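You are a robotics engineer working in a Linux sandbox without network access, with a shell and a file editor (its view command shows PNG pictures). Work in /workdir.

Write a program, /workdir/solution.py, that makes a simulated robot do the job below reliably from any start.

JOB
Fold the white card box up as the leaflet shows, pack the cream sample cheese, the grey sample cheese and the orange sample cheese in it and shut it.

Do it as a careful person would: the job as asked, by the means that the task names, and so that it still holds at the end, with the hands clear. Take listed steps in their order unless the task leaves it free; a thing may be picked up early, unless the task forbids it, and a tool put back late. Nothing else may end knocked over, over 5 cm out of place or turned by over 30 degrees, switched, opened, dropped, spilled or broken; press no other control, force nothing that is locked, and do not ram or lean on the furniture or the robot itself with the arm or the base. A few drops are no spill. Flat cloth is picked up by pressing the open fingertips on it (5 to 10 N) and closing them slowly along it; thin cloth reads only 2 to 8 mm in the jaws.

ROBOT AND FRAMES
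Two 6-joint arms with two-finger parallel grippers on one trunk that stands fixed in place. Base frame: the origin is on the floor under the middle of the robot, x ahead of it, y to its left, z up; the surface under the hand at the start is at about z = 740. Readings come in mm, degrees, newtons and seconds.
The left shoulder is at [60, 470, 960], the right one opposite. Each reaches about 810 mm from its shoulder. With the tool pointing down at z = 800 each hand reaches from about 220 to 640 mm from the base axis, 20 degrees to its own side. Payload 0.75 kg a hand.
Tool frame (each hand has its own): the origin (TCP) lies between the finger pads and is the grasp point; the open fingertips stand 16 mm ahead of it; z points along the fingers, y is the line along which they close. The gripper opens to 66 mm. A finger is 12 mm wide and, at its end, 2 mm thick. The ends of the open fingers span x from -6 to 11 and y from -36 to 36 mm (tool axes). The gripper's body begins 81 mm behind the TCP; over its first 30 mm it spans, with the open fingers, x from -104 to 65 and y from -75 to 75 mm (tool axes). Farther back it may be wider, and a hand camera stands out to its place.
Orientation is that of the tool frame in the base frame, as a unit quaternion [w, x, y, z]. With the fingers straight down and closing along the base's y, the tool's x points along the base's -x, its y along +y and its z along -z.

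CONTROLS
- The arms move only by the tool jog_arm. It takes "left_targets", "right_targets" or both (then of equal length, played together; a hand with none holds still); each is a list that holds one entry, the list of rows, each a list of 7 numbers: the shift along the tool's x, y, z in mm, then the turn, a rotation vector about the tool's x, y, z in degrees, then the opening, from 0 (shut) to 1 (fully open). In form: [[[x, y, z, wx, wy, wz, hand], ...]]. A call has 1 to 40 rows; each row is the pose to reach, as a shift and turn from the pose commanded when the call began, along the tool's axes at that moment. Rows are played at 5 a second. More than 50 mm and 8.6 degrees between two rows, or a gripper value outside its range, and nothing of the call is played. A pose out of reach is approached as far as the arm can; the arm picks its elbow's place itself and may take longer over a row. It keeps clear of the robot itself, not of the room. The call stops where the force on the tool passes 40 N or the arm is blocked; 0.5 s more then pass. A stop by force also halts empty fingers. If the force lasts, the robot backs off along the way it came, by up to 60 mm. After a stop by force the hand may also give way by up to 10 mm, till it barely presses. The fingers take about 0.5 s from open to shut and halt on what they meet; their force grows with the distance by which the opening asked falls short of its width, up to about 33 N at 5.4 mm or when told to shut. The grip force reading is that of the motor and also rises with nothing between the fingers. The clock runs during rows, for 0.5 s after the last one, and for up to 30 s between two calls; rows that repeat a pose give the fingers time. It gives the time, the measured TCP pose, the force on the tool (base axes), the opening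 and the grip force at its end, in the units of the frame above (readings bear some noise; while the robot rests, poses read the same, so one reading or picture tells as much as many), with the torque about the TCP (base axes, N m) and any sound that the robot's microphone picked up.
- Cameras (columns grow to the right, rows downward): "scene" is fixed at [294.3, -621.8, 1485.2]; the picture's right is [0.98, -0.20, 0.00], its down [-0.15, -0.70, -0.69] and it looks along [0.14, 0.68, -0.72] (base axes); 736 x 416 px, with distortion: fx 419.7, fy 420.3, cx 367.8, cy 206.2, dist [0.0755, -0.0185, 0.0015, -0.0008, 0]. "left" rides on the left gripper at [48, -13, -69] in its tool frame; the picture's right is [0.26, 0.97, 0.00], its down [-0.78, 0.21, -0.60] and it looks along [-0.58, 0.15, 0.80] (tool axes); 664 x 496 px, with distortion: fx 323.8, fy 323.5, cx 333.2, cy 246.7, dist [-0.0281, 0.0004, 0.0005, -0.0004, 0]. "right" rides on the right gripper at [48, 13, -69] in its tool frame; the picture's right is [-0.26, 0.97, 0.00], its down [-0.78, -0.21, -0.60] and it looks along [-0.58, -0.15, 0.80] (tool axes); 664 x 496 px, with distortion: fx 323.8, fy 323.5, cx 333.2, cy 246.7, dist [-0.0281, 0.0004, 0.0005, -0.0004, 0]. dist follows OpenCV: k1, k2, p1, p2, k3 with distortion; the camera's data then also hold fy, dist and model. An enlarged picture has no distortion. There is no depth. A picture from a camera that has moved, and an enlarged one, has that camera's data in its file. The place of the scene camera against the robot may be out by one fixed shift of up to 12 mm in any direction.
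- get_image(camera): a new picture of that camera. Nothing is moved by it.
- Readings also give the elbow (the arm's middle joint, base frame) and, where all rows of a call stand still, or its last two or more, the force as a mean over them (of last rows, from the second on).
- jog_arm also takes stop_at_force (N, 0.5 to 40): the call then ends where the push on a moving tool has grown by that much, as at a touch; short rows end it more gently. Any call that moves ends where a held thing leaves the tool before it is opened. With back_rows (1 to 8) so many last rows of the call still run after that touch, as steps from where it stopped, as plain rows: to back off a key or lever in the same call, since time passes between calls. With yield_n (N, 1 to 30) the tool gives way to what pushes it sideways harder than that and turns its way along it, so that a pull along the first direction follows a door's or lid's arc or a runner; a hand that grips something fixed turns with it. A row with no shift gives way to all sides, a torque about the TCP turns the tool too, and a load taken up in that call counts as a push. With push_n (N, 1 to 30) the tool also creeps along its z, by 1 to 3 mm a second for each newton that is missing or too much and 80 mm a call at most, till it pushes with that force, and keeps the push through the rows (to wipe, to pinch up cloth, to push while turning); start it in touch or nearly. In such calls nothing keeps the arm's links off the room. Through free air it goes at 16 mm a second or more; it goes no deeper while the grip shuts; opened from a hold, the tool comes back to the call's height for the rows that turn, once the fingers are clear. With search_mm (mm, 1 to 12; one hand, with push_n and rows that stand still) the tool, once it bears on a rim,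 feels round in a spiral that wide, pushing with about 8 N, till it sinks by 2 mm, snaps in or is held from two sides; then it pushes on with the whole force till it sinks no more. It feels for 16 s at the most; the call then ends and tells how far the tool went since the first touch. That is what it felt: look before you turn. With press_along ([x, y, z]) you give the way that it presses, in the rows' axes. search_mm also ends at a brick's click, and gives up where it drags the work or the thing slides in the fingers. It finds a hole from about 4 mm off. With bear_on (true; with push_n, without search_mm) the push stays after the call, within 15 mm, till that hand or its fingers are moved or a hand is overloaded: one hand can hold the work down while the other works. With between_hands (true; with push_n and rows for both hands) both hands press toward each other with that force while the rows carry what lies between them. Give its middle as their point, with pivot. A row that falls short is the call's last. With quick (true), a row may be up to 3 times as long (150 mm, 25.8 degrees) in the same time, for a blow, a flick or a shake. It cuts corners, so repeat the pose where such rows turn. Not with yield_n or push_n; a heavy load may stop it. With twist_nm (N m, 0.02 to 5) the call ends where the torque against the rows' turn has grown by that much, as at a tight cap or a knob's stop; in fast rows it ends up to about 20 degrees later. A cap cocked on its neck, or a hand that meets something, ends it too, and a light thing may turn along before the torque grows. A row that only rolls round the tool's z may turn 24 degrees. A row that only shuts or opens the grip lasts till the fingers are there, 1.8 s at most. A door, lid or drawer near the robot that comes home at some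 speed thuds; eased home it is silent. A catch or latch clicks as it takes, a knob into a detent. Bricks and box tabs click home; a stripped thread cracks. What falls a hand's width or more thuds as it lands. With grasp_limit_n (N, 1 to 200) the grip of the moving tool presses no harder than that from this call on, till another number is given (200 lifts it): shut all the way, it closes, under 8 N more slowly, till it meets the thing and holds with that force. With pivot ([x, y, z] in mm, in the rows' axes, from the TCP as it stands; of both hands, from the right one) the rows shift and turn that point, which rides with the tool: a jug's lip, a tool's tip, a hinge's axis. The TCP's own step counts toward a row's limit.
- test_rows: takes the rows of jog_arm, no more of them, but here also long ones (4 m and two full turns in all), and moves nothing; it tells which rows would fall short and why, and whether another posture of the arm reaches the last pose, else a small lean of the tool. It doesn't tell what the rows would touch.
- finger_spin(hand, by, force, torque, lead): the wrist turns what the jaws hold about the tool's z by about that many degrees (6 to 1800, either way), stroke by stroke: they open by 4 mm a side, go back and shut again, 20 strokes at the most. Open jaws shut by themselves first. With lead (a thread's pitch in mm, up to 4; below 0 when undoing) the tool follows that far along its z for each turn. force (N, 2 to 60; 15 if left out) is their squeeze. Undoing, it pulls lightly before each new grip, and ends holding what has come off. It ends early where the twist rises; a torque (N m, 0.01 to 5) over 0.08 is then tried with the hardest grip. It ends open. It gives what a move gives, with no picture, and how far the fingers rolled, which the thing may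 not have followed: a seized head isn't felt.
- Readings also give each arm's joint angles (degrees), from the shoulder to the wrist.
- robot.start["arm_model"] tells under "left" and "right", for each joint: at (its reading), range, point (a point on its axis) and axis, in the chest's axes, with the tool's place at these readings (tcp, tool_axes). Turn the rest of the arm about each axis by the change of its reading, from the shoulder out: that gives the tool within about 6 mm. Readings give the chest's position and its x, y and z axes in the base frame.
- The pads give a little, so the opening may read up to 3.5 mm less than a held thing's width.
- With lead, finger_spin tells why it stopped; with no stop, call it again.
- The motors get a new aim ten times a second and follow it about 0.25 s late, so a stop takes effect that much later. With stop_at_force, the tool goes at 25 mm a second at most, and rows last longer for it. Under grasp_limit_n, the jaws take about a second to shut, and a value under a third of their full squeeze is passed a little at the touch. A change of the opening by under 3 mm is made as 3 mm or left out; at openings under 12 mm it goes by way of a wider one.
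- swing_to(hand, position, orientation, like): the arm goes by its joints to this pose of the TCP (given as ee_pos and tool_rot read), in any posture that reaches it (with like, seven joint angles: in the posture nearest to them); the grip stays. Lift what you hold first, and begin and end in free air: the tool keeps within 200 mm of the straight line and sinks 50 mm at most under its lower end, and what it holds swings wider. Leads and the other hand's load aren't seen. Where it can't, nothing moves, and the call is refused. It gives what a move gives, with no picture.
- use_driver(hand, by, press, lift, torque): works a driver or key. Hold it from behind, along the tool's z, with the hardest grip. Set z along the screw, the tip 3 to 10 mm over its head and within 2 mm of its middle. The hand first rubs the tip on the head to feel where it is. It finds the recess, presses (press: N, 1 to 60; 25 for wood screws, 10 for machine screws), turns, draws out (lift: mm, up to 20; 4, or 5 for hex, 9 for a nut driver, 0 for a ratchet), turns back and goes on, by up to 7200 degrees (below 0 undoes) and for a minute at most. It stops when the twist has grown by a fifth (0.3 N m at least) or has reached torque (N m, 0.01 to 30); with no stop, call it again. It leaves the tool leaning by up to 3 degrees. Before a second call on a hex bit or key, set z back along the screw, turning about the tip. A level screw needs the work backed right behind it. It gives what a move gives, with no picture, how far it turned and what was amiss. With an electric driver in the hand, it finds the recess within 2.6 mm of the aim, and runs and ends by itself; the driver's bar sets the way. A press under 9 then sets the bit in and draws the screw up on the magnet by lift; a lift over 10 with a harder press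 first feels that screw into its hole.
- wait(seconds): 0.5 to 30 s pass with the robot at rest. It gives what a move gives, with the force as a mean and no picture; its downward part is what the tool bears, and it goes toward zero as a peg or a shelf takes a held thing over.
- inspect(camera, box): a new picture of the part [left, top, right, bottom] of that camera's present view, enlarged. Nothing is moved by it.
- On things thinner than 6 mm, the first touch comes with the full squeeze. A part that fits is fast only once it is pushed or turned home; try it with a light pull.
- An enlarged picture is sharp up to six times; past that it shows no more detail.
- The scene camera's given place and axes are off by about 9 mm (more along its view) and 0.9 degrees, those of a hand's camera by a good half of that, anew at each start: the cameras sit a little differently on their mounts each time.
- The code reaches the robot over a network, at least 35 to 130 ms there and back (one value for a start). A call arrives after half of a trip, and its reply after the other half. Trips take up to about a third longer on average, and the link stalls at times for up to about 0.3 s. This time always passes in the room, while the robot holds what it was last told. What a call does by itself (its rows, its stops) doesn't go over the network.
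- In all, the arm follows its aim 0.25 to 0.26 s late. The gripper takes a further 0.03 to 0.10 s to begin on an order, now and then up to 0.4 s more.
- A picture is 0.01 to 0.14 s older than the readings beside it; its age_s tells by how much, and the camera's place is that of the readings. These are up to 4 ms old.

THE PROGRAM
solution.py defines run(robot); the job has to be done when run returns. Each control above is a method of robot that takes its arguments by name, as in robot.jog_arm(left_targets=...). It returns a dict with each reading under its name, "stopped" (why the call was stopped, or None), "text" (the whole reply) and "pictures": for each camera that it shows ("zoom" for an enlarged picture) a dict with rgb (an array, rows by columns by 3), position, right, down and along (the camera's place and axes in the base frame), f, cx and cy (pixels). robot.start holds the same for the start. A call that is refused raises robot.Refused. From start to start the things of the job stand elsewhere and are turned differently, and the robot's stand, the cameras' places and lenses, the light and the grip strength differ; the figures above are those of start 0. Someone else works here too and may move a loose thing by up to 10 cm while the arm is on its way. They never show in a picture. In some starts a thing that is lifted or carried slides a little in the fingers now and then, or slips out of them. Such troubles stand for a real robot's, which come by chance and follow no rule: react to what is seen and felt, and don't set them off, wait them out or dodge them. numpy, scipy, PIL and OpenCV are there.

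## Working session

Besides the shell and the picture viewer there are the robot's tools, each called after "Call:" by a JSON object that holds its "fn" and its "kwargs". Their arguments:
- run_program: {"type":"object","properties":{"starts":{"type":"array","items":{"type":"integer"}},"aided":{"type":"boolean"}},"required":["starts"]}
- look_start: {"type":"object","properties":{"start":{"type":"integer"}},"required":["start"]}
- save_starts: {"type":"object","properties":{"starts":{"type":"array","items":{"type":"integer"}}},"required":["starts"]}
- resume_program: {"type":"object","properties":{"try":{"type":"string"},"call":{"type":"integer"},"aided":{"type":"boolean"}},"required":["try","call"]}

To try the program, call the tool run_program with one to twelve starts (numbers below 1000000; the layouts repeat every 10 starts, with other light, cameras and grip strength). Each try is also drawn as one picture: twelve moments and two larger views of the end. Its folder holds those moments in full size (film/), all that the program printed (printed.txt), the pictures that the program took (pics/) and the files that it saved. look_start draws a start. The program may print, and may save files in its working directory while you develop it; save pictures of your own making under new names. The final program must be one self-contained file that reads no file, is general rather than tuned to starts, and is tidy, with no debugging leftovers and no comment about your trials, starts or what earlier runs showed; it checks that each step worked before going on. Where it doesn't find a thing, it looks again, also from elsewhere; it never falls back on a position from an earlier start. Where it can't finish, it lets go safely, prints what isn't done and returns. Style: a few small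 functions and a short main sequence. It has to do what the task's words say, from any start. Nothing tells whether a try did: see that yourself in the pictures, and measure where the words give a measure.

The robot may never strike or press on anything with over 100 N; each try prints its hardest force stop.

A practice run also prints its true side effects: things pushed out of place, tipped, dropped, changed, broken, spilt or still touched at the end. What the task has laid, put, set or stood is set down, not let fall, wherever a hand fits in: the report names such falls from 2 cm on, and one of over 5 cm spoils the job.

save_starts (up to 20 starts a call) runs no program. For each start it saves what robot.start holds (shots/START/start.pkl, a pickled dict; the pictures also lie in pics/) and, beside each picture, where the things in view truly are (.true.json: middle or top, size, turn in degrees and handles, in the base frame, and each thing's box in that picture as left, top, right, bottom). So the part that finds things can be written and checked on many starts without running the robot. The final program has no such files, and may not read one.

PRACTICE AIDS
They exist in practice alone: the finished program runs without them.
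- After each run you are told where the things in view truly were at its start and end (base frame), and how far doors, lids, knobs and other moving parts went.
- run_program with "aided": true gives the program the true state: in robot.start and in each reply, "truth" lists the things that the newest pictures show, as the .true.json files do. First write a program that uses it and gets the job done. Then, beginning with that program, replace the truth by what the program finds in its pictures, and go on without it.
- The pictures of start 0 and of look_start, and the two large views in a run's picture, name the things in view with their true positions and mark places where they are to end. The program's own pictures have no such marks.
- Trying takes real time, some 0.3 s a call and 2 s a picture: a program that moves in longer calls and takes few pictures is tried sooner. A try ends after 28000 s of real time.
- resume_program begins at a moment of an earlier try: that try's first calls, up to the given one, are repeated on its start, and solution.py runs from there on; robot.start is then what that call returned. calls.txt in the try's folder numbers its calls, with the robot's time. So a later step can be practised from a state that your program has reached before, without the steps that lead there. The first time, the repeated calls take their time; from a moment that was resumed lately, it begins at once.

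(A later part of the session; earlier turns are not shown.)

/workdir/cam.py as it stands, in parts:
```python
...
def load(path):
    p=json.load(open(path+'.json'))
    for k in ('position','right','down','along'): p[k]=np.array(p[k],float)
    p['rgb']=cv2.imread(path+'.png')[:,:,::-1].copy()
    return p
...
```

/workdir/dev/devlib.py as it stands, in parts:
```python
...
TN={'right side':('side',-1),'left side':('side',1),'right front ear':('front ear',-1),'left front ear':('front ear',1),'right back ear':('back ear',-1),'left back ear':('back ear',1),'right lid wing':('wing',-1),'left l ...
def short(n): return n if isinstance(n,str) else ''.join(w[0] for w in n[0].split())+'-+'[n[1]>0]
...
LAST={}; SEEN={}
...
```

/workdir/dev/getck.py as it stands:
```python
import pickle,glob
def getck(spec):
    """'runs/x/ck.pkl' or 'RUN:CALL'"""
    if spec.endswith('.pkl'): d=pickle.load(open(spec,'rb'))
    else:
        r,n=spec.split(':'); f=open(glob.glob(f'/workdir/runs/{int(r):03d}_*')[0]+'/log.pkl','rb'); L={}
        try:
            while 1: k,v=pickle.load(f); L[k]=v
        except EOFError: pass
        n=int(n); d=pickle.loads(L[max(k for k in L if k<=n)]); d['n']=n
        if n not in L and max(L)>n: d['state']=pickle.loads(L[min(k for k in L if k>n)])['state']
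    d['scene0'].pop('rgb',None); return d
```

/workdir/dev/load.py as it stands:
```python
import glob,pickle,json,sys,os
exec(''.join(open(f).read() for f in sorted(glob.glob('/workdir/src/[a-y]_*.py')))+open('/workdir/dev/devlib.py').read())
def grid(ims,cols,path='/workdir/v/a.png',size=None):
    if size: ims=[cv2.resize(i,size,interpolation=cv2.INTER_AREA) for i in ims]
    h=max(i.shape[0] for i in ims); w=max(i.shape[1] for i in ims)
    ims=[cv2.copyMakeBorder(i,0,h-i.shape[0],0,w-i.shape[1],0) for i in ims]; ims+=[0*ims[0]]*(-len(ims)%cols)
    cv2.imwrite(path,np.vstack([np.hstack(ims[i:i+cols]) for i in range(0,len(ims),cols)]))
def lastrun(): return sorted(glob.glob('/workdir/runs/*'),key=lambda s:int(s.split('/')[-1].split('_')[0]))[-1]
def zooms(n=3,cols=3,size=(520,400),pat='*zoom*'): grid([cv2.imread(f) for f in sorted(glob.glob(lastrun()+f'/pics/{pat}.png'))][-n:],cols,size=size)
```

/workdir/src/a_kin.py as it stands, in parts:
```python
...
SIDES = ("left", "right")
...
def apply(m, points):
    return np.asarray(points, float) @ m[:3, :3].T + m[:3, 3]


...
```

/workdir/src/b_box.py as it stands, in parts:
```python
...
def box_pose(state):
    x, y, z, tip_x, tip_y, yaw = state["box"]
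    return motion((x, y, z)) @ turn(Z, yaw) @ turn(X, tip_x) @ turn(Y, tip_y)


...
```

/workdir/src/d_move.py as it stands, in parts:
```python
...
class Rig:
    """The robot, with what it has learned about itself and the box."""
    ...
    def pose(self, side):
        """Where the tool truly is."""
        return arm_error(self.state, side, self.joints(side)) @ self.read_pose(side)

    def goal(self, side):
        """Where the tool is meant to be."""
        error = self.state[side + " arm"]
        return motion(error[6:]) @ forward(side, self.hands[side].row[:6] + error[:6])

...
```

Call:
{"fn": "run_program", "kwargs": {"starts": [17,13,15], "aided": true}}

```text
start 17: the program ran to its end; ended at 584 s after 295 calls; force stops 2, the hardest at 40 N; side effects: none; picture: runs/058_start17/film.png
truly, at the start (base frame, mm): white card box middle [481.0, -2.0, 741.0], turned -180.0 degrees; cream sample cheese middle [505.0, 284.0, 759.0], turned 179.0 degrees; white card box inside top [481.0, -4.0, 743.0], turned -180.0 degrees; grey sample cheese middle [418.0, 259.0, 758.0], turned -172.0 degrees; orange sample cheese middle [584.0, 308.0, 757.0], turned 104.0 degrees; white card box right side middle [380.0, -3.0, 741.0], turned to -0.0 degrees (shut 90.0, open 0.0); white card box right back ear middle [380.0, -108.0, 741.0], turned to 0.0 degrees (shut 90.0, open 0.0); white card box right front ear middle [379.0, 105.0, 741.0], turned to -0.0 degrees (shut 90.0, open 0.0); white card box back wall middle [481.0, -109.0, 741.0], turned to -0.0 degrees (shut 90.0, open 0.0); white card box right lid wing middle [391.0, -213.0, 741.0], turned to 0.0 degrees (shut 90.0, open 0.0); white card box front wall middle [481.0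, 104.0, 741.0], turned to -0.0 degrees (shut 90.0, open 0.0); white card box wall top middle [480.0, 132.0, 741.0], turned to -0.0 degrees (shut 90.0, open 0.0); white card box lid middle [481.0, -210.0, 741.0], turned to 0.0 degrees (shut 90.0, open 0.0); white card box inner wall middle [480.0, 159.0, 741.0], turned to 0.0 degrees (shut 90.0, open 0.0); white card box left side middle [582.0, -2.0, 741.0], turned to -0.0 degrees (shut 90.0, open 0.0); white card box left back ear middle [582.0, -108.0, 741.0], turned to 0.0 degrees (shut 90.0, open 0.0)
truly, at the end (base frame, mm): white card box middle [430.0, -71.0, 741.0], turned -180.0 degrees; cream sample cheese middle [505.0, 284.0, 759.0], turned 179.0 degrees; white card box inside top [430.0, -72.0, 743.0], turned -180.0 degrees; grey sample cheese middle [418.0, 259.0, 758.0], turned -172.0 degrees; orange sample cheese middle [584.0, 308.0, 757.0], turned 104.0 degrees; white card box inner wall middle [430.0, 49.0, 791.0], turned to 23.5 degrees (shut 90.0, open 0.0); white card box right front ear middle [382.0, 11.0, 767.0], turned to 83.9 degrees (shut 90.0, open 0.0); white card box wall top middle [430.0, 56.0, 765.0], turned to 61.0 degrees (shut 90.0, open 0.0); white card box right lid wing middle [339.0, -281.0, 742.0], turned to 0.5 degrees (shut 90.0, open 0.0); white card box front wall middle [430.0, 34.0, 751.0], turned to 23.6 degrees (shut 90.0, open 0.0); white card box right side middle [353.0, -71.0, 766.0], turned to 87.7 degrees (shut 90.0, open 0.0); white card box left front ear middle [481.0, 11.0, 769.0], turned to 83.1 degrees (shut 90.0, open 0.0); white card box right back ear middle [380.0, -149.0, 767.0], turned to 90.6 degrees (shut 90.0, open 0.0); white card box lid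 middle [430.0, -278.0, 741.0], turned to -0.0 degrees (shut 90.0, open 0.0); white card box lid flap middle [430.0, -374.0, 742.0], turned to 0.5 degrees (shut 90.0, open 0.0); white card box back wall middle [430.0, -177.0, 741.0], turned to 0.0 degrees (shut 90.0, open 0.0)
truly, parts that move: white card box right side turns from 90 (shut) to 0 (open) degrees: -0 at the start, -0 to 146.5 on the way, 87.7 at the end; white card box right back ear turns from 90 (shut) to 0 (open) degrees: 0 at the start, -27.9 to 172 on the way, 90.6 at the end; white card box right front ear turns from 90 (shut) to 0 (open) degrees: -0 at the start, -27.9 to 159 on the way, 83.9 at the end; white card box back wall turns from 90 (shut) to 0 (open) degrees: -0 at the start, -0.5 to 3.6 on the way, 0 at the end; white card box right lid wing turns from 90 (shut) to 0 (open) degrees: 0 at the start, 0 to 0.5 on the way, 0.5 at the end; white card box front wall turns from 90 (shut) to 0 (open) degrees: -0 at the start, -0.2 to 91.8 on the way, 23.6 at the end; white card box wall top turns from 90 (shut) to 0 (open) degrees: -0 at the start, -0 to 110.4 on the way, 61 at the end; white card box lid turns from 90 (shut) to 0 (open) degrees: 0 at the start, -0.2 to 0.1 on the way, -0 at the end
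cal off [ 4.49 -4.39  0.15] agree [1.   1.   1.   1.   0.98 0.98 1.   1.   1.   1.   0.99 0.99 0.98 1.   1.   1.   1.  ] edge 341.0
[44]   slid t=80 438,-54,2 
[52]   slid t=90 427,-64,1 
  [59] rolled w=44.2 F=11.9 [-4.3  2.2] [36.7 18.4] s+=24
[73]   == [('side', 1)] t=158 416,-67,-6 s+=83
[81]   slid t=168 416,-67,-3 
  [88] rolled w=36.9 F=0.0 [-13.3   1.1] [21.2 14.2] s-=4
  [93] rolled w=47.3 F=10.8 [-1.7  1.2] [41.8 19.7] s-=30
[107]   == [('side', -1)] t=243 420,-66,-1 s-=87 be-=-13 fe-=-13
[119]   == [('back ear', -1)] t=269 421,-68,-1 be-=91
[131]   == [('back ear', 1)] t=296 419,-70,-2 be+=91
[143]   == [('front ear', -1)] t=319 420,-68,-3 s-=84 fe-=84
[155]   == [('front ear', 1)] t=344 417,-67,-1 fe+=84
  [162] rolled w=54.3 F=12.2 [-2.8  1.5] [43.6 29.7] fe-=102 rim=10 inner=31
trying again: the left hand cannot reach [439.  66. 778.]
[170]   == ['rim', 'inner'] t=370 417,-66,-1 inner=9
[183]   == ['rim', 'inner'] t=407 417,-64,-2 fe-=78 rim=64 inner=14
[203]   == ['front'] t=455 418,-65,-2 s-=82 fe-=84 front=48 rim=54 inner=10
trying again: the arm was stopped: stopped in row 2 (left hand): the force on the tool passed its limit at 40 N (the readings are from after the stop); the commanded pose is now the measured one
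[226]   == ['front', 'rim', 'inner'] t=492 426,-72,-6 s-=88 fe-=86 front=53 rim=65 inner=22 stops so far: 1, the hardest at 40 N
[234]   slid t=502 425,-68,-1 fe-=84 front=27 inner=24 stops so far: 1, the hardest at 40 N
trying again: the arm was stopped: stopped in row 4 (left hand): the force on the tool passed its limit at 40 N (the readings are from after the stop); the commanded pose is now the measured one
[257]   == ['front', 'rim', 'inner'] t=540 434,-74,-6 fe-=86 front=51 stops so far: 2, the hardest at 40 N
[265]   slid t=550 431,-70,-1 fe-=84 front=24 stops so far: 2, the hardest at 40 N
[273]   slid t=561 430,-70,0 rim=63 stops so far: 2, the hardest at 40 N
[281]   slid t=571 430,-70,0  stops so far: 2, the hardest at 40 N
[289]   slid t=582 430,-71,0  stops so far: 2, the hardest at 40 N
trying again: the box could not be slid into reach
[295]   == ['front', 'rim', 'inner'] t=584 430,-71,0  stops so far: 2, the hardest at 40 N
FAILED these panels are not folded: ['front', 'rim', 'inner']

start 13: the program ran to its end; ended at 462 s after 193 calls; force stops 0; side effects: none; picture: runs/058_start13/film.png
truly, at the start (base frame, mm): white card box middle [489.0, -54.0, 741.0], turned 177.0 degrees; cream sample cheese middle [584.0, 215.0, 759.0], turned 175.0 degrees; white card box inside top [489.0, -56.0, 743.0], turned 177.0 degrees; grey sample cheese middle [468.0, 230.0, 758.0], turned -5.0 degrees; orange sample cheese middle [588.0, 322.0, 757.0], turned 119.0 degrees; white card box right side middle [388.0, -49.0, 741.0], turned to -0.0 degrees (shut 90.0, open 0.0); white card box right back ear middle [382.0, -154.0, 741.0], turned to 0.0 degrees (shut 90.0, open 0.0); white card box right front ear middle [394.0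, 59.0, 741.0], turned to -0.0 degrees (shut 90.0, open 0.0); white card box inner wall middle [498.0, 107.0, 741.0], turned to 0.0 degrees (shut 90.0, open 0.0); white card box wall top middle [496.0, 80.0, 741.0], turned to -0.0 degrees (shut 90.0, open 0.0); white card box front wall middle [495.0, 52.0, 741.0], turned to -0.0 degrees (shut 90.0, open 0.0); white card box back wall middle [483.0, -160.0, 741.0], turned to -0.0 degrees (shut 90.0, open 0.0); white card box right lid wing middle [387.0, -259.0, 741.0], turned to 0.0 degrees (shut 90.0, open 0.0); white card box lid middle [478.0, -261.0, 741.0], turned to 0.0 degrees (shut 90.0, open 0.0); white card box left front ear middle [596.0, 48.0, 741.0], turned to -0.0 degrees (shut 90.0, open 0.0); white card box left side middle [590.0, -60.0, 741.0], turned to -0.0 degrees (shut 90.0, open 0.0)
truly, at the end (base frame, mm): white card box middle [408.0, -83.0, 742.0], turned 177.0 degrees; cream sample cheese middle [584.0, 215.0, 759.0], turned 175.0 degrees; grey sample cheese middle [468.0, 230.0, 758.0], turned -5.0 degrees; orange sample cheese middle [588.0, 322.0, 757.0], turned 119.0 degrees; white card box right lid wing middle [306.0, -288.0, 742.0], turned to 0.3 degrees (shut 90.0, open 0.0); white card box right front ear middle [364.0, 1.0, 768.0], turned to 82.9 degrees (shut 90.0, open 0.0); white card box inner wall middle [417.0, 78.0, 746.0], turned to 10.3 degrees (shut 90.0, open 0.0); white card box wall top middle [415.0, 51.0, 742.0], turned to -0.3 degrees (shut 90.0, open 0.0); white card box front wall middle [414.0, 23.0, 742.0], turned to 0.0 degrees (shut 90.0, open 0.0); white card box left front ear middle [467.0, 5.0, 769.0], turned to 64.2 degrees (shut 90.0, open 0.0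); white card box lid middle [397.0, -290.0, 741.0], turned to 0.0 degrees (shut 90.0, open 0.0); white card box right back ear middle [353.0, -158.0, 768.0], turned to 90.3 degrees (shut 90.0, open 0.0); white card box lid flap middle [392.0, -386.0, 742.0], turned to 0.3 degrees (shut 90.0, open 0.0); white card box right side middle [330.0, -79.0, 766.0], turned to 86.6 degrees (shut 90.0, open 0.0); white card box back wall middle [402.0, -189.0, 742.0], turned to -0.0 degrees (shut 90.0, open 0.0); white card box left back ear middle [456.0, -166.0, 770.0], turned to 85.3 degrees (shut 90.0, open 0.0)
truly, parts that move: white card box right side turns from 90 (shut) to 0 (open) degrees: -0 at the start, -0 to 146.6 on the way, 86.6 at the end; white card box right back ear turns from 90 (shut) to 0 (open) degrees: 0 at the start, -27.9 to 172 on the way, 90.3 at the end; white card box right front ear turns from 90 (shut) to 0 (open) degrees: -0 at the start, -27.9 to 154.4 on the way, 82.9 at the end; white card box inner wall turns from 90 (shut) to 0 (open) degrees: 0 at the start, -0.3 to 31.5 on the way, 10.3 at the end; white card box wall top turns from 90 (shut) to 0 (open) degrees: -0 at the start, -0.3 to 10.4 on the way, -0.3 at the end; white card box front wall turns from 90 (shut) to 0 (open) degrees: -0 at the start, -0.2 to 0.2 on the way, 0 at the end; white card box back wall turns from 90 (shut) to 0 (open) degrees: -0 at the start, -0 to 0.2 on the way, -0 at the end; white card box right lid wing turns from 90 (shut) to 0 (open) degrees: 0 at the start, 0 to 0.3 on the way, 0.3 at the end
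cal off [ 4.95 -0.67  0.16] agree [0.87 1.   1.   1.   1.   1.   1.   1.   1.   1.   1.   1.   1.   1.   0.99 0.87 0.85] edge 293.0
[44]   slid t=82 418,-68,2 
[52]   slid t=93 402,-73,2 
  [59] rolled w=50.2 F=8.3 [-7.1  4. ] [39.4 22.7] s+=27
[73]   == [('side', 1)] t=162 395,-76,-3 s+=84
  [80] rolled w=55.2 F=12.1 [-9.8  3.8] [41.3 24.4] s-=30
[94]   == [('side', -1)] t=230 401,-78,-1 s-=87 be-=-13 fe-=-13
[106]   == [('back ear', -1)] t=258 402,-79,-1 be-=91
[118]   == [('back ear', 1)] t=285 401,-80,-1 be+=90
[130]   == [('front ear', -1)] t=309 401,-80,-2 s-=86 fe-=83
[142]   == [('front ear', 1)] t=333 400,-79,-1 fe+=82
  [149] rolled w=53.8 F=10.6 [-2.1  0.8] [43.6 29.2] fe-=101 rim=10 inner=32 fe+=85
[167]   == ['rim', 'inner'] t=388 408,-85,-3 inner=10 s+=80 be+=87 fe+=64
[180]   == ['rim', 'inner'] t=424 408,-84,-3 s+=82
[193]   == ['rim', 'inner'] t=461 408,-83,-3 
FAILED these panels are not folded: ['rim', 'inner']

start 15: the program ran to its end; ended at 833 s after 416 calls; force stops 1, the hardest at 40 N; side effects: none; picture: runs/058_start15/film.png
truly, at the start (base frame, mm): white card box middle [462.0, -30.0, 741.0], turned -177.0 degrees; cream sample cheese middle [390.0, 253.0, 759.0], turned 162.0 degrees; white card box inside top [463.0, -31.0, 743.0], turned -177.0 degrees; grey sample cheese middle [682.0, 186.0, 758.0], turned -177.0 degrees; orange sample cheese middle [561.0, 280.0, 757.0], turned -148.0 degrees; white card box right side middle [361.0, -34.0, 741.0], turned to -0.0 degrees (shut 90.0, open 0.0); white card box right back ear middle [367.0, -140.0, 741.0], turned to 0.0 degrees (shut 90.0, open 0.0); white card box right front ear middle [356.0, 73.0, 741.0], turned to -0.0 degrees (shut 90.0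, open 0.0); white card box back wall middle [468.0, -136.0, 741.0], turned to -0.0 degrees (shut 90.0, open 0.0); white card box front wall middle [457.0, 77.0, 741.0], turned to -0.0 degrees (shut 90.0, open 0.0); white card box wall top middle [456.0, 104.0, 741.0], turned to -0.0 degrees (shut 90.0, open 0.0); white card box inner wall middle [455.0, 132.0, 741.0], turned to 0.0 degrees (shut 90.0, open 0.0); white card box right lid wing middle [382.0, -244.0, 741.0], turned to 0.0 degrees (shut 90.0, open 0.0); white card box left side middle [564.0, -25.0, 741.0], turned to -0.0 degrees (shut 90.0, open 0.0); white card box lid middle [472.0, -237.0, 741.0], turned to 0.0 degrees (shut 90.0, open 0.0); white card box left back ear middle [568.0, -130.0, 741.0], turned to 0.0 degrees (shut 90.0, open 0.0)
truly, at the end (base frame, mm): white card box middle [412.0, 31.0, 741.0], turned -177.0 degrees; cream sample cheese middle [382.0, 1.0, 762.0], turned -149.0 degrees; grey sample cheese middle [441.0, 3.0, 761.0], turned -151.0 degrees; orange sample cheese middle [408.0, 56.0, 760.0], turned 151.0 degrees; white card box right lid wing middle [344.0, -45.0, 852.0], turned to 90.3 degrees (shut 90.0, open 0.0); white card box lid flap middle [415.0, -26.0, 943.0], turned to 24.6 degrees (shut 90.0, open 0.0); white card box lid middle [417.0, -60.0, 854.0], turned to 53.5 degrees (shut 90.0, open 0.0); white card box wall top middle [407.0, 109.0, 790.0], turned to 90.7 degrees (shut 90.0, open 0.0); white card box front wall middle [407.0, 113.0, 766.0], turned to 89.4 degrees (shut 90.0, open 0.0); white card box inner wall middle [407.0, 106.0, 766.0], turned to 88.4 degrees (shut 90.0, open 0.0); white card box right side middle [335.0, 27.0, 766.0], turned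 to 89.3 degrees (shut 90.0, open 0.0); white card box right back ear middle [367.0, -51.0, 766.0], turned to 88.3 degrees (shut 90.0, open 0.0); white card box back wall middle [417.0, -65.0, 761.0], turned to 52.1 degrees (shut 90.0, open 0.0); white card box left lid wing middle [487.0, -37.0, 852.0], turned to 91.0 degrees (shut 90.0, open 0.0); white card box left back ear middle [465.0, -45.0, 766.0], turned to 88.6 degrees (shut 90.0, open 0.0); white card box left side middle [488.0, 36.0, 766.0], turned to 89.3 degrees (shut 90.0, open 0.0)
truly, parts that move: white card box right side turns from 90 (shut) to 0 (open) degrees: -0 at the start, -0 to 146.6 on the way, 89.3 at the end; white card box right back ear turns from 90 (shut) to 0 (open) degrees: 0 at the start, -27.9 to 172 on the way, 88.3 at the end; white card box right front ear turns from 90 (shut) to 0 (open) degrees: -0 at the start, -27.9 to 156.4 on the way, 89.6 at the end; white card box back wall turns from 90 (shut) to 0 (open) degrees: -0 at the start, -0.9 to 90.5 on the way, 52.1 at the end; white card box front wall turns from 90 (shut) to 0 (open) degrees: -0 at the start, -0.1 to 92.1 on the way, 89.4 at the end; white card box wall top turns from 90 (shut) to 0 (open) degrees: -0 at the start, -0 to 104.2 on the way, 90.7 at the end; white card box inner wall turns from 90 (shut) to 0 (open) degrees: 0 at the start, -0.2 to 103.6 on the way, 88.4 at the end; white card box right lid wing turns from 90 (shut) to 0 (open) degrees: 0 at the start, 0 to 158.5 on the way, 90.3 at the end
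; the commanded pose is now the measured one
[175]   == ['rim', 'inner'] t=378 406,-84,3 inner=10 stops so far: 1, the hardest at 40 N
[188]   == ['rim', 'inner'] t=414 406,-83,3 fe-=80 rim=60 inner=14 fe+=78 stops so far: 1, the hardest at 40 N
[208]   == ['front'] t=462 405,-82,3 s-=83 fe-=82 front=48 rim=52 inner=11 s+=81 fe+=81 stops so far: 1, the hardest at 40 N
[223]   in t=488 408,-83,2 s-=89 fe-=90 front=90 rim=81 inner=99 s+=89 fe+=90 |l 3,-0,8 F27 w9 |r 1,-1,-2 F17 w9 heard: click, click stops so far: 1, the hardest at 40 N
[230]   == ['front', 'rim', 'inner'] t=500 409,-82,2 rim=84 inner=95 stops so far: 1, the hardest at 40 N
[238]   slid t=512 401,24,5 rim=91 inner=88 stops so far: 1, the hardest at 40 N
  [245] rolled w=21.1 F=0.0 [-17.9   2.3] [1.9 9.7] w+=4
  [250] rolled w=35.2 F=9.5 [-10.3   3.8] [22.2 17. ] w+=30
[264]   == [('wing', 1)] t=561 415,20,-3 w+=11 stops so far: 1, the hardest at 40 N
[272]   slid t=571 408,35,2  stops so far: 1, the hardest at 40 N
[284]   == [('wing', 1)] t=603 412,32,0 w+=92 stops so far: 1, the hardest at 40 N
[292]   slid t=614 408,38,2  stops so far: 1, the hardest at 40 N
  [299] rolled w=51.5 F=11.3 [-11.9   1.2] [35.5 21.3] w-=35
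[313]   == [('wing', -1)] t=654 405,38,4 w-=92 stops so far: 1, the hardest at 40 N
  [320] rolled w=53.8 F=11.8 [-13.9   1.4] [36.1 21.3] flap=35
[334]   == ['flap'] t=689 405,37,4 flap=56 stops so far: 1, the hardest at 40 N
[347]   == ['back'] t=732 405,36,4 back=41 stops so far: 1, the hardest at 40 N
lean 6 6 [377.45   5.64 743.  ]
[365] == packed t=753 405,36,4  stops so far: 1, the hardest at 40 N
lean 32 26 [439.31   9.77 743.  ]
[383] == packed t=775 405,36,4  stops so far: 1, the hardest at 40 N
lean 6 6 [404.78  61.58 743.  ]
[401] == packed t=795 405,36,4  stops so far: 1, the hardest at 40 N
[405]   seated t=807 405,36,3 back=90 lid=69 |l 4,-1,-0 F6 w8 |r -3,-1,-5 F10 w59 stops so far: 1, the hardest at 40 N
[406]   before t=809 405,35,4 lid=73 |l 0,3,-2 F9 w54 |r -2,-4,-8 F4 w58 stops so far: 1, the hardest at 40 N
[407]   tucked t=811 408,35,2 back=86 lid=78 flap=70 |l 2,-2,3 F20 w47 |r -1,-4,-8 F9 w59 stops so far: 1, the hardest at 40 N
[409]   drawn t=814 415,28,3 lid=87 flap=36 |l 8,7,3 F17 w24 |r 6,-10,-7 F24 w57 stops so far: 1, the hardest at 40 N
[410]   in t=816 414,29,4 back=90 flap=8 |l 0,1,3 F8 w26 |r 7,-8,-1 F17 w55 stops so far: 1, the hardest at 40 N
[416] == shut t=832 412,31,3 be-=88 back=52 lid=54 flap=25 stops so far: 1, the hardest at 40 N
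```

```bash
cd /workdir; cat dev/logs.py; ls runs/058_start13 | tr '\n' ' '; head -22 runs/058_start15/printed.txt | cut -c1-170; sed -i 's#glob.glob(f./workdir/runs/{int(r):03d}_\*.)\[0\]#glob.glob(f"/workdir/runs/{int(r.split(chr(115))[0]):03d}_start{r.split(chr(115))[1] if chr(115) in r else chr(42)}")[0]#' dev/getck.py; grep glob dev/getck.py
```

```text
#!/usr/bin/env python3
"""logs.py RUN side n0 n1: forces and joint errors"""
exec(open('/workdir/dev/load.py').read())
f=open(glob.glob(f'/workdir/runs/{int(sys.argv[1]):03d}_*')[0]+'/log.pkl','rb'); h=sys.argv[2]
while 1:
    try: n,v=pickle.load(f)
    except EOFError: break
    if not int(sys.argv[3])<=n<=int(sys.argv[4]): continue
    d=pickle.loads(v); r=d['reading']; q=np.delete(r[h+'_joint angles'],2); row=d['hands'][h]['row']
    print(n,'F',np.round(r[h+'_ft_force']).astype(int),'w',r[h+'_gripper_width'],'dq',(q-row[:6]).round(1),'pre',row[7:].round(1),'lag',d['hands'][h]['lag'].round(1))
cal_36.pkl calls.txt film film.png log.pkl look_044.pkl look_052.pkl look_063.pkl look_073.pkl look_084.pkl look_094.pkl look_106.pkl look_118.pkl look_130.pkl look_142.pkl look_154.pkl look_167.pkl look_180.pkl look_193.pkl pics printed.txt solution.py cal off [ 1.51 -0.36 -0.18] agree [0.99 1.   1.   1.   0.97 0.91 1.   0.99 1.   1.   1.   0.99 0.99 1.   1.   1.   0.99] edge 278.0
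[44]   slid t=80 418,-65,3 
[52]   slid t=90 402,-74,3 
  [59] rolled w=41.0 F=0.1 [-16.6   1.3] [21.7 15.9] s+=5
  [64] rolled w=41.3 F=10.5 [-6.8  3.8] [31.5 19.2] s+=32
[78]   == [('side', 1)] t=166 392,-80,-5 s+=83
[86]   slid t=176 399,-73,2 
  [93] rolled w=40.3 F=0.1 [-10.2   1.1] [27.4 15.7] s-=5
  [98] rolled w=53.1 F=10.1 [-6.7  1. ] [42.4 21.3] s-=34
[112]   == [('side', -1)] t=250 406,-75,3 s-=88 be-=-13 fe-=-13
[124]   == [('back ear', -1)] t=278 407,-78,3 be-=90
[136]   == [('back ear', 1)] t=305 406,-80,3 be+=90
[148]   == [('front ear', -1)] t=329 406,-80,3 s-=86 fe-=82
[160]   == [('front ear', 1)] t=352 405,-79,3 fe+=81
trying again: the arm was stopped: stopped in row 11 (left hand): the force on the tool passed its limit at 40 N (the readings are from after the stop); the commanded pos
[175]   == ['rim', 'inner'] t=378 406,-84,3 inner=10 stops so far: 1, the hardest at 40 N
[188]   == ['rim', 'inner'] t=414 406,-83,3 fe-=80 rim=60 inner=14 fe+=78 stops so far: 1, the hardest at 40 N
[208]   == ['front'] t=462 405,-82,3 s-=83 fe-=82 front=48 rim=52 inner=11 s+=81 fe+=81 stops so far: 1, the hardest at 40 N
[223]   in t=488 408,-83,2 s-=89 fe-=90 front=90 rim=81 inner=99 s+=89 fe+=90 |l 3,-0,8 F27 w9 |r 1,-1,-2 F17 w9 heard: click, click stops so far: 1, the hardest at 40 N
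[230]   == ['front', 'rim', 'inner'] t=500 409,-82,2 rim=84 inner=95 stops so far: 1, the hardest at 40 N
[238]   slid t=512 401,24,5 rim=91 inner=88 stops so far: 1, the hardest at 40 N
  [245] rolled w=21.1 F=0.0 [-17.9   2.3] [1.9 9.7] w+=4
import pickle,glob
        r,n=spec.split(':'); f=open(glob.glob(f"/workdir/runs/{int(r.split(chr(115))[0]):03d}_start{r.split(chr(115))[1] if chr(115) in r else chr(42)}")[0]+'/log.pkl','rb'); L={}
```

```bash
cd /workdir; cat > dev/logs.py <<'E'
#!/usr/bin/env python3
"""logs.py RUNsSTART side n0 n1: tip places in the box frame (actual, goal), forces"""
exec(open('/workdir/dev/load.py').read())
r=sys.argv[1].split('s'); f=open(glob.glob(f'/workdir/runs/{int(r[0]):03d}_start{r[1] if len(r)>1 else "*"}')[0]+'/log.pkl','rb')
while 1:
    try: n,v=pickle.load(f)
    except EOFError: break
    if not int(sys.argv[3])<=n<=int(sys.argv[4]): continue
    d=pickle.loads(v); R=Rig.__new__(Rig); R.state=d['state']; R.reading=d['reading']; R.hands={h:type('H',(),d['hands'][h]) for h in SIDES}
    s=f'{n} '
    for h in SIDES:
        if h[0] not in sys.argv[2]: continue
        M=np.linalg.inv(box_pose(R.state)); w=R.reading[h+'_gripper_width']; J=lambda p: ','.join(f'{v:.0f}' for v in p)
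        s+=f"|{h[0]} w{w:.0f} tips {J(apply(M@R.pose(h),(2.5,-w/2-1,16)))} {J(apply(M@R.pose(h),(2.5,w/2+1,16)))} e {J(apply(M@R.pose(h),(2.5,0,16))-apply(M@R.goal(h),(2.5,0,16)))} F {J(R.reading[h+'_ft_force'])} "
    T=R.reading.get('truth') or []; b=[t for t in T if t['name']=='white card box']
    ang={short(TN[t['name'][15:]]):t['now'] for t in T if 'now' in t}
    print(s,J([*b[0]['centre'][:2],b[0]['yaw']%360-180]) if b else '',' '.join(f'{k}={v:.0f}' for k,v in ang.items() if abs(v-LAST.get(k,0))>2),'STOP' if R.reading['stopped'] else ''); LAST.update(ang)
E
echo curl13; python3 dev/logs.py 58s13 lr 150 163; echo; python3 dev/logs.py 58s13 l 168 176; echo curl8;  python3 dev/logs.py 57 l 146 153; echo pry15; python3 dev/logs.py 58s15 l 162 170; echo close17; python3 dev/logs.py 58s17 l 206 220;  python3 dev/logs.py 58s17 l 248 251; echo wing15; python3 dev/logs.py 58s15 r 251 259
```

```text
curl13
150 |l w64 tips 45,150,69 39,213,91 e 23,28,21 F 10,-15,-5 |r w10 tips 1,-24,5 12,-24,5 e 6,-6,1 F -1,3,2  405,-86,-4 be-=90 be+=90 s-=87 s+=74 inner=10 fe-=83 fe+=64 
151 |l w64 tips 45,151,70 39,214,91 e 23,28,21 F 9,-12,-4 |r w10 tips 7,-77,124 19,-77,124 e 13,-9,20 F 8,7,-3  406,-86,-4  
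155 |l w64 tips 82,176,114 78,234,82 e 22,37,22 F -13,6,2 |r w10 tips 4,-70,124 16,-70,124 e 13,-9,20 F 8,7,-3  406,-86,-4  
156 |l w64 tips 82,175,115 78,233,83 e 22,36,22 F -12,6,1 |r w10 tips 14,60,36 25,59,36 e 20,-6,20 F -8,-8,4  406,-86,-4  
157 |l w64 tips 82,175,115 79,233,83 e 23,36,22 F -11,6,3 |r w10 tips 10,83,9 22,83,9 e 16,-13,3 F 1,1,5  408,-86,-3 s+=78 be+=88 
158 |l w64 tips 81,175,75 78,233,43 e 22,36,22 F 1,-1,5 |r w10 tips 10,83,8 22,83,8 e 16,-13,2 F 2,1,4  408,-86,-3  
159 |l w64 tips 82,176,56 79,234,24 e 23,37,22 F 2,-2,4 |r w10 tips 10,83,7 21,83,8 e 15,-13,2 F 1,0,5  408,-86,-3  
160 |l w13 tips 79,129,56 79,141,46 e 21,30,15 F -13,9,4 |r w10 tips 9,83,7 20,83,7 e 15,-12,1 F -4,-6,6  408,-86,-3  
162 |l w26 tips 79,203,127 78,224,109 e 21,34,23 F 13,-7,-4 |r w10 tips 9,84,7 21,84,7 e 15,-12,1 F -1,-3,5  408,-85,-3  
163 |l w26 tips 79,203,127 78,225,109 e 20,34,24 F 10,-5,-5 |r w10 tips 10,8,125 22,7,126 e 16,-8,19 F 9,8,-4  408,-85,-3  

168 |l w62 tips 83,177,115 79,232,84 e 23,37,23 F 2,-2,3  408,-85,-3 inner=10 fe+=64 fe-=83 s+=80 s-=87 be-=90 
169 |l w62 tips 83,177,113 79,232,82 e 23,37,21 F 0,1,3  408,-85,-3 be+=87 
170 |l w62 tips 82,177,112 79,233,81 e 23,37,20 F 0,0,3  408,-85,-3  
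171 |l w62 tips 82,176,74 79,232,43 e 23,36,22 F 2,-3,5  408,-85,-3  
172 |l w62 tips 83,176,54 80,232,23 e 24,36,21 F 2,-2,3  408,-85,-3  
173 |l w13 tips 79,130,58 79,141,49 e 21,30,17 F -12,9,4  408,-85,-3  
175 |l w26 tips 79,201,127 78,223,109 e 20,32,24 F 12,-6,-4  408,-84,-3  
176 |l w26 tips 78,202,127 77,224,109 e 20,33,24 F 11,-6,-4  408,-84,-3  
curl8
147 |l w62 tips 56,144,90 56,199,59 e -2,4,-3 F -4,2,3  392,-69,-1 inner=8 be-=91 be+=92 fe+=81 s-=85 s+=84 fe-=82 
148 |l w62 tips 56,143,91 56,199,58 e -2,4,-3 F -5,3,2  392,-69,-1  
149 |l w62 tips 56,143,90 55,199,57 e -3,4,-4 F -6,3,2  392,-69,-1  
150 |l w62 tips 57,142,50 57,197,18 e -1,2,-4 F 2,-2,3  392,-69,-1  
151 |l w62 tips 58,143,32 58,198,-0 e 0,3,-3 F 3,-2,4  392,-69,-1  
152 |l w13 tips 60,96,45 60,107,35 e 2,-3,3 F -6,7,8  392,-69,-1 inner=28 rim=103 
pry15
162 |l w40 tips -107,149,221 -70,170,221 e 1,0,7 F -3,7,-3  405,-79,3 be-=90 be+=90 s+=84 s-=86 fe-=82 fe+=81 
163 |l w64 tips 18,126,70 17,192,70 e -2,3,-3 F -6,8,3  405,-79,3  
164 |l w64 tips 17,124,17 18,190,15 e -2,0,-0 F 1,-2,3  405,-79,3  
165 |l w64 tips 17,125,4 17,190,2 e -2,1,-1 F -1,0,13  405,-79,3  
166 |l w57 tips 17,126,4 17,184,1 e -2,0,-1 F -7,18,16  405,-79,3  
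167 |l w45 tips 18,133,5 19,172,31 e -0,0,-0 F 8,-14,-1  406,-81,3 inner=27 rim=9 fe-=90 STOP
168 |l w53 tips 3,142,131 3,189,160 e -4,-2,1 F 9,-16,-2  406,-84,3 fe-=82 rim=0 inner=10 
170 |l w53 tips 4,143,130 4,189,160 e -4,2,-12 F -3,6,-0  406,-84,3  
close17
206 |l w64 tips 3,92,82 3,130,28 e 3,0,-3 F -7,5,5  418,-65,-2 inner=12 rim=60 front=44 be+=91 be-=91 fe+=84 fe-=84 s+=82 s-=82 
207 |l w64 tips 1,81,75 2,119,21 e 2,3,-4 F -7,6,5  418,-65,-2 rim=65 front=41 
208 |l w64 tips -1,34,78 -2,84,35 e -1,-0,-5 F -9,13,4  418,-65,-2 rim=58 back=4 front=89 fe+=99 fe-=96 
209 |l w46 tips 0,48,64 -0,84,31 e -0,-1,-6 F 8,-2,-1  418,-65,-2 rim=61 inner=19 front=92 fe+=105 fe-=105 
210 |l w42 tips 1,45,57 0,84,38 e 1,-1,-0 F -10,18,6  418,-65,-2 back=0 inner=23 
211 |l w39 tips 5,42,53 5,82,45 e -3,-3,6 F -14,21,13  421,-67,-3 rim=54 inner=39 
212 |l w37 tips 5,42,51 6,81,50 e -2,-4,12 F -11,15,17  421,-67,-3 inner=46 rim=51 
213 |l w37 tips 5,42,51 6,81,51 e -2,-5,20 F 1,-9,16  421,-67,-3 inner=41 rim=57 
214 |l w32 tips 6,46,51 6,80,51 e -2,-6,27 F -11,6,18  422,-67,-3  
215 |l w26 tips 8,51,52 9,80,51 e 1,-8,33 F -4,-4,22  423,-68,-4 inner=43 
216 |l w20 tips 13,55,51 13,78,51 e 6,-7,35 F -16,22,27  426,-70,-5 inner=51 
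217 |l w11 tips 17,64,53 17,76,52 e 9,-7,37 F -16,22,28  427,-71,-6 rim=74 inner=24 
218 |l w11 tips 17,61,54 17,74,53 e 0,0,0 F 7,-11,2  427,-71,-6 rim=76 inner=19 fe+=96 fe-=92 STOP
219 |l w19 tips 2,76,177 2,97,175 e -2,4,-2 F 11,-16,0  427,-71,-6 s+=84 inner=22 rim=65 fe-=86 
248 |l w0 tips 19,70,52 19,72,52 e 12,-5,36 F -14,20,26  436,-74,-5 rim=92 inner=24 front=91 be+=91 be-=91 fe+=93 fe-=91 s+=90 s-=90 
249 |l w0 tips 19,69,53 19,71,53 e -0,-0,0 F 9,-15,2  436,-74,-5 rim=88 fe+=90 STOP
250 |l w8 tips 7,82,174 6,92,174 e -0,2,-4 F 12,-17,0  436,-74,-5 s+=84 rim=65 fe-=86 
wing15
251 |r w64 tips 55,-238,44 120,-238,57 e -1,1,-2 F -9,-4,2  410,22,0 w+=9 be-=90 be+=89 s-=89 s+=89 inner=88 rim=91 
255 |r w64 tips 63,-238,37 127,-238,23 e 2,-0,-0 F -1,0,3  410,22,0 front=89 
256 |r w64 tips 63,-238,17 128,-238,4 e 2,0,-1 F -6,-2,4  410,22,0  
257 |r w12 tips 24,-241,14 38,-240,11 e -7,-3,-4 F 2,1,4  414,21,-3  
259 |r w26 tips 89,-238,91 116,-238,85 e -3,-0,-4 F -12,-3,1  414,21,-3  
```

```bash
cd /workdir; ls; wc -l src/*; cat mk.py
```

```text
cam.py
dev
mk.py
old
pics
runs
shots
solution.py
src
start0
v
   84 src/a_kin.py
  106 src/b_box.py
  165 src/c_vision.py
  174 src/d_move.py
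   77 src/e_calib.py
   19 src/e_look.py
  256 src/f_stance.py
   91 src/g_fold.py
   37 src/h_pack.py
   55 src/i_shut.py
   51 src/y_main.py
 1115 total
#!/usr/bin/env python3
"""mk.py experiment.py [checkpoint.pkl]: build a practice solution.py"""
import sys,glob,pickle,base64,zlib
s=''.join(open(f).read() for f in sorted(glob.glob('/workdir/src/[a-y]_*.py')))+open('/workdir/dev/devlib.py').read()
if len(sys.argv)>2:
    exec(open('/workdir/dev/getck.py').read()); d=getck(sys.argv[2])
    s+='\nBLOB=%r\n'%base64.b64encode(zlib.compress(pickle.dumps(d))).decode(); print('resume at call',d['n'])
else: s+='\nBLOB=None\n'
s+=open(sys.argv[1]).read()
compile(s,'solution.py','exec'); open('/workdir/solution.py','w').write(s)
```

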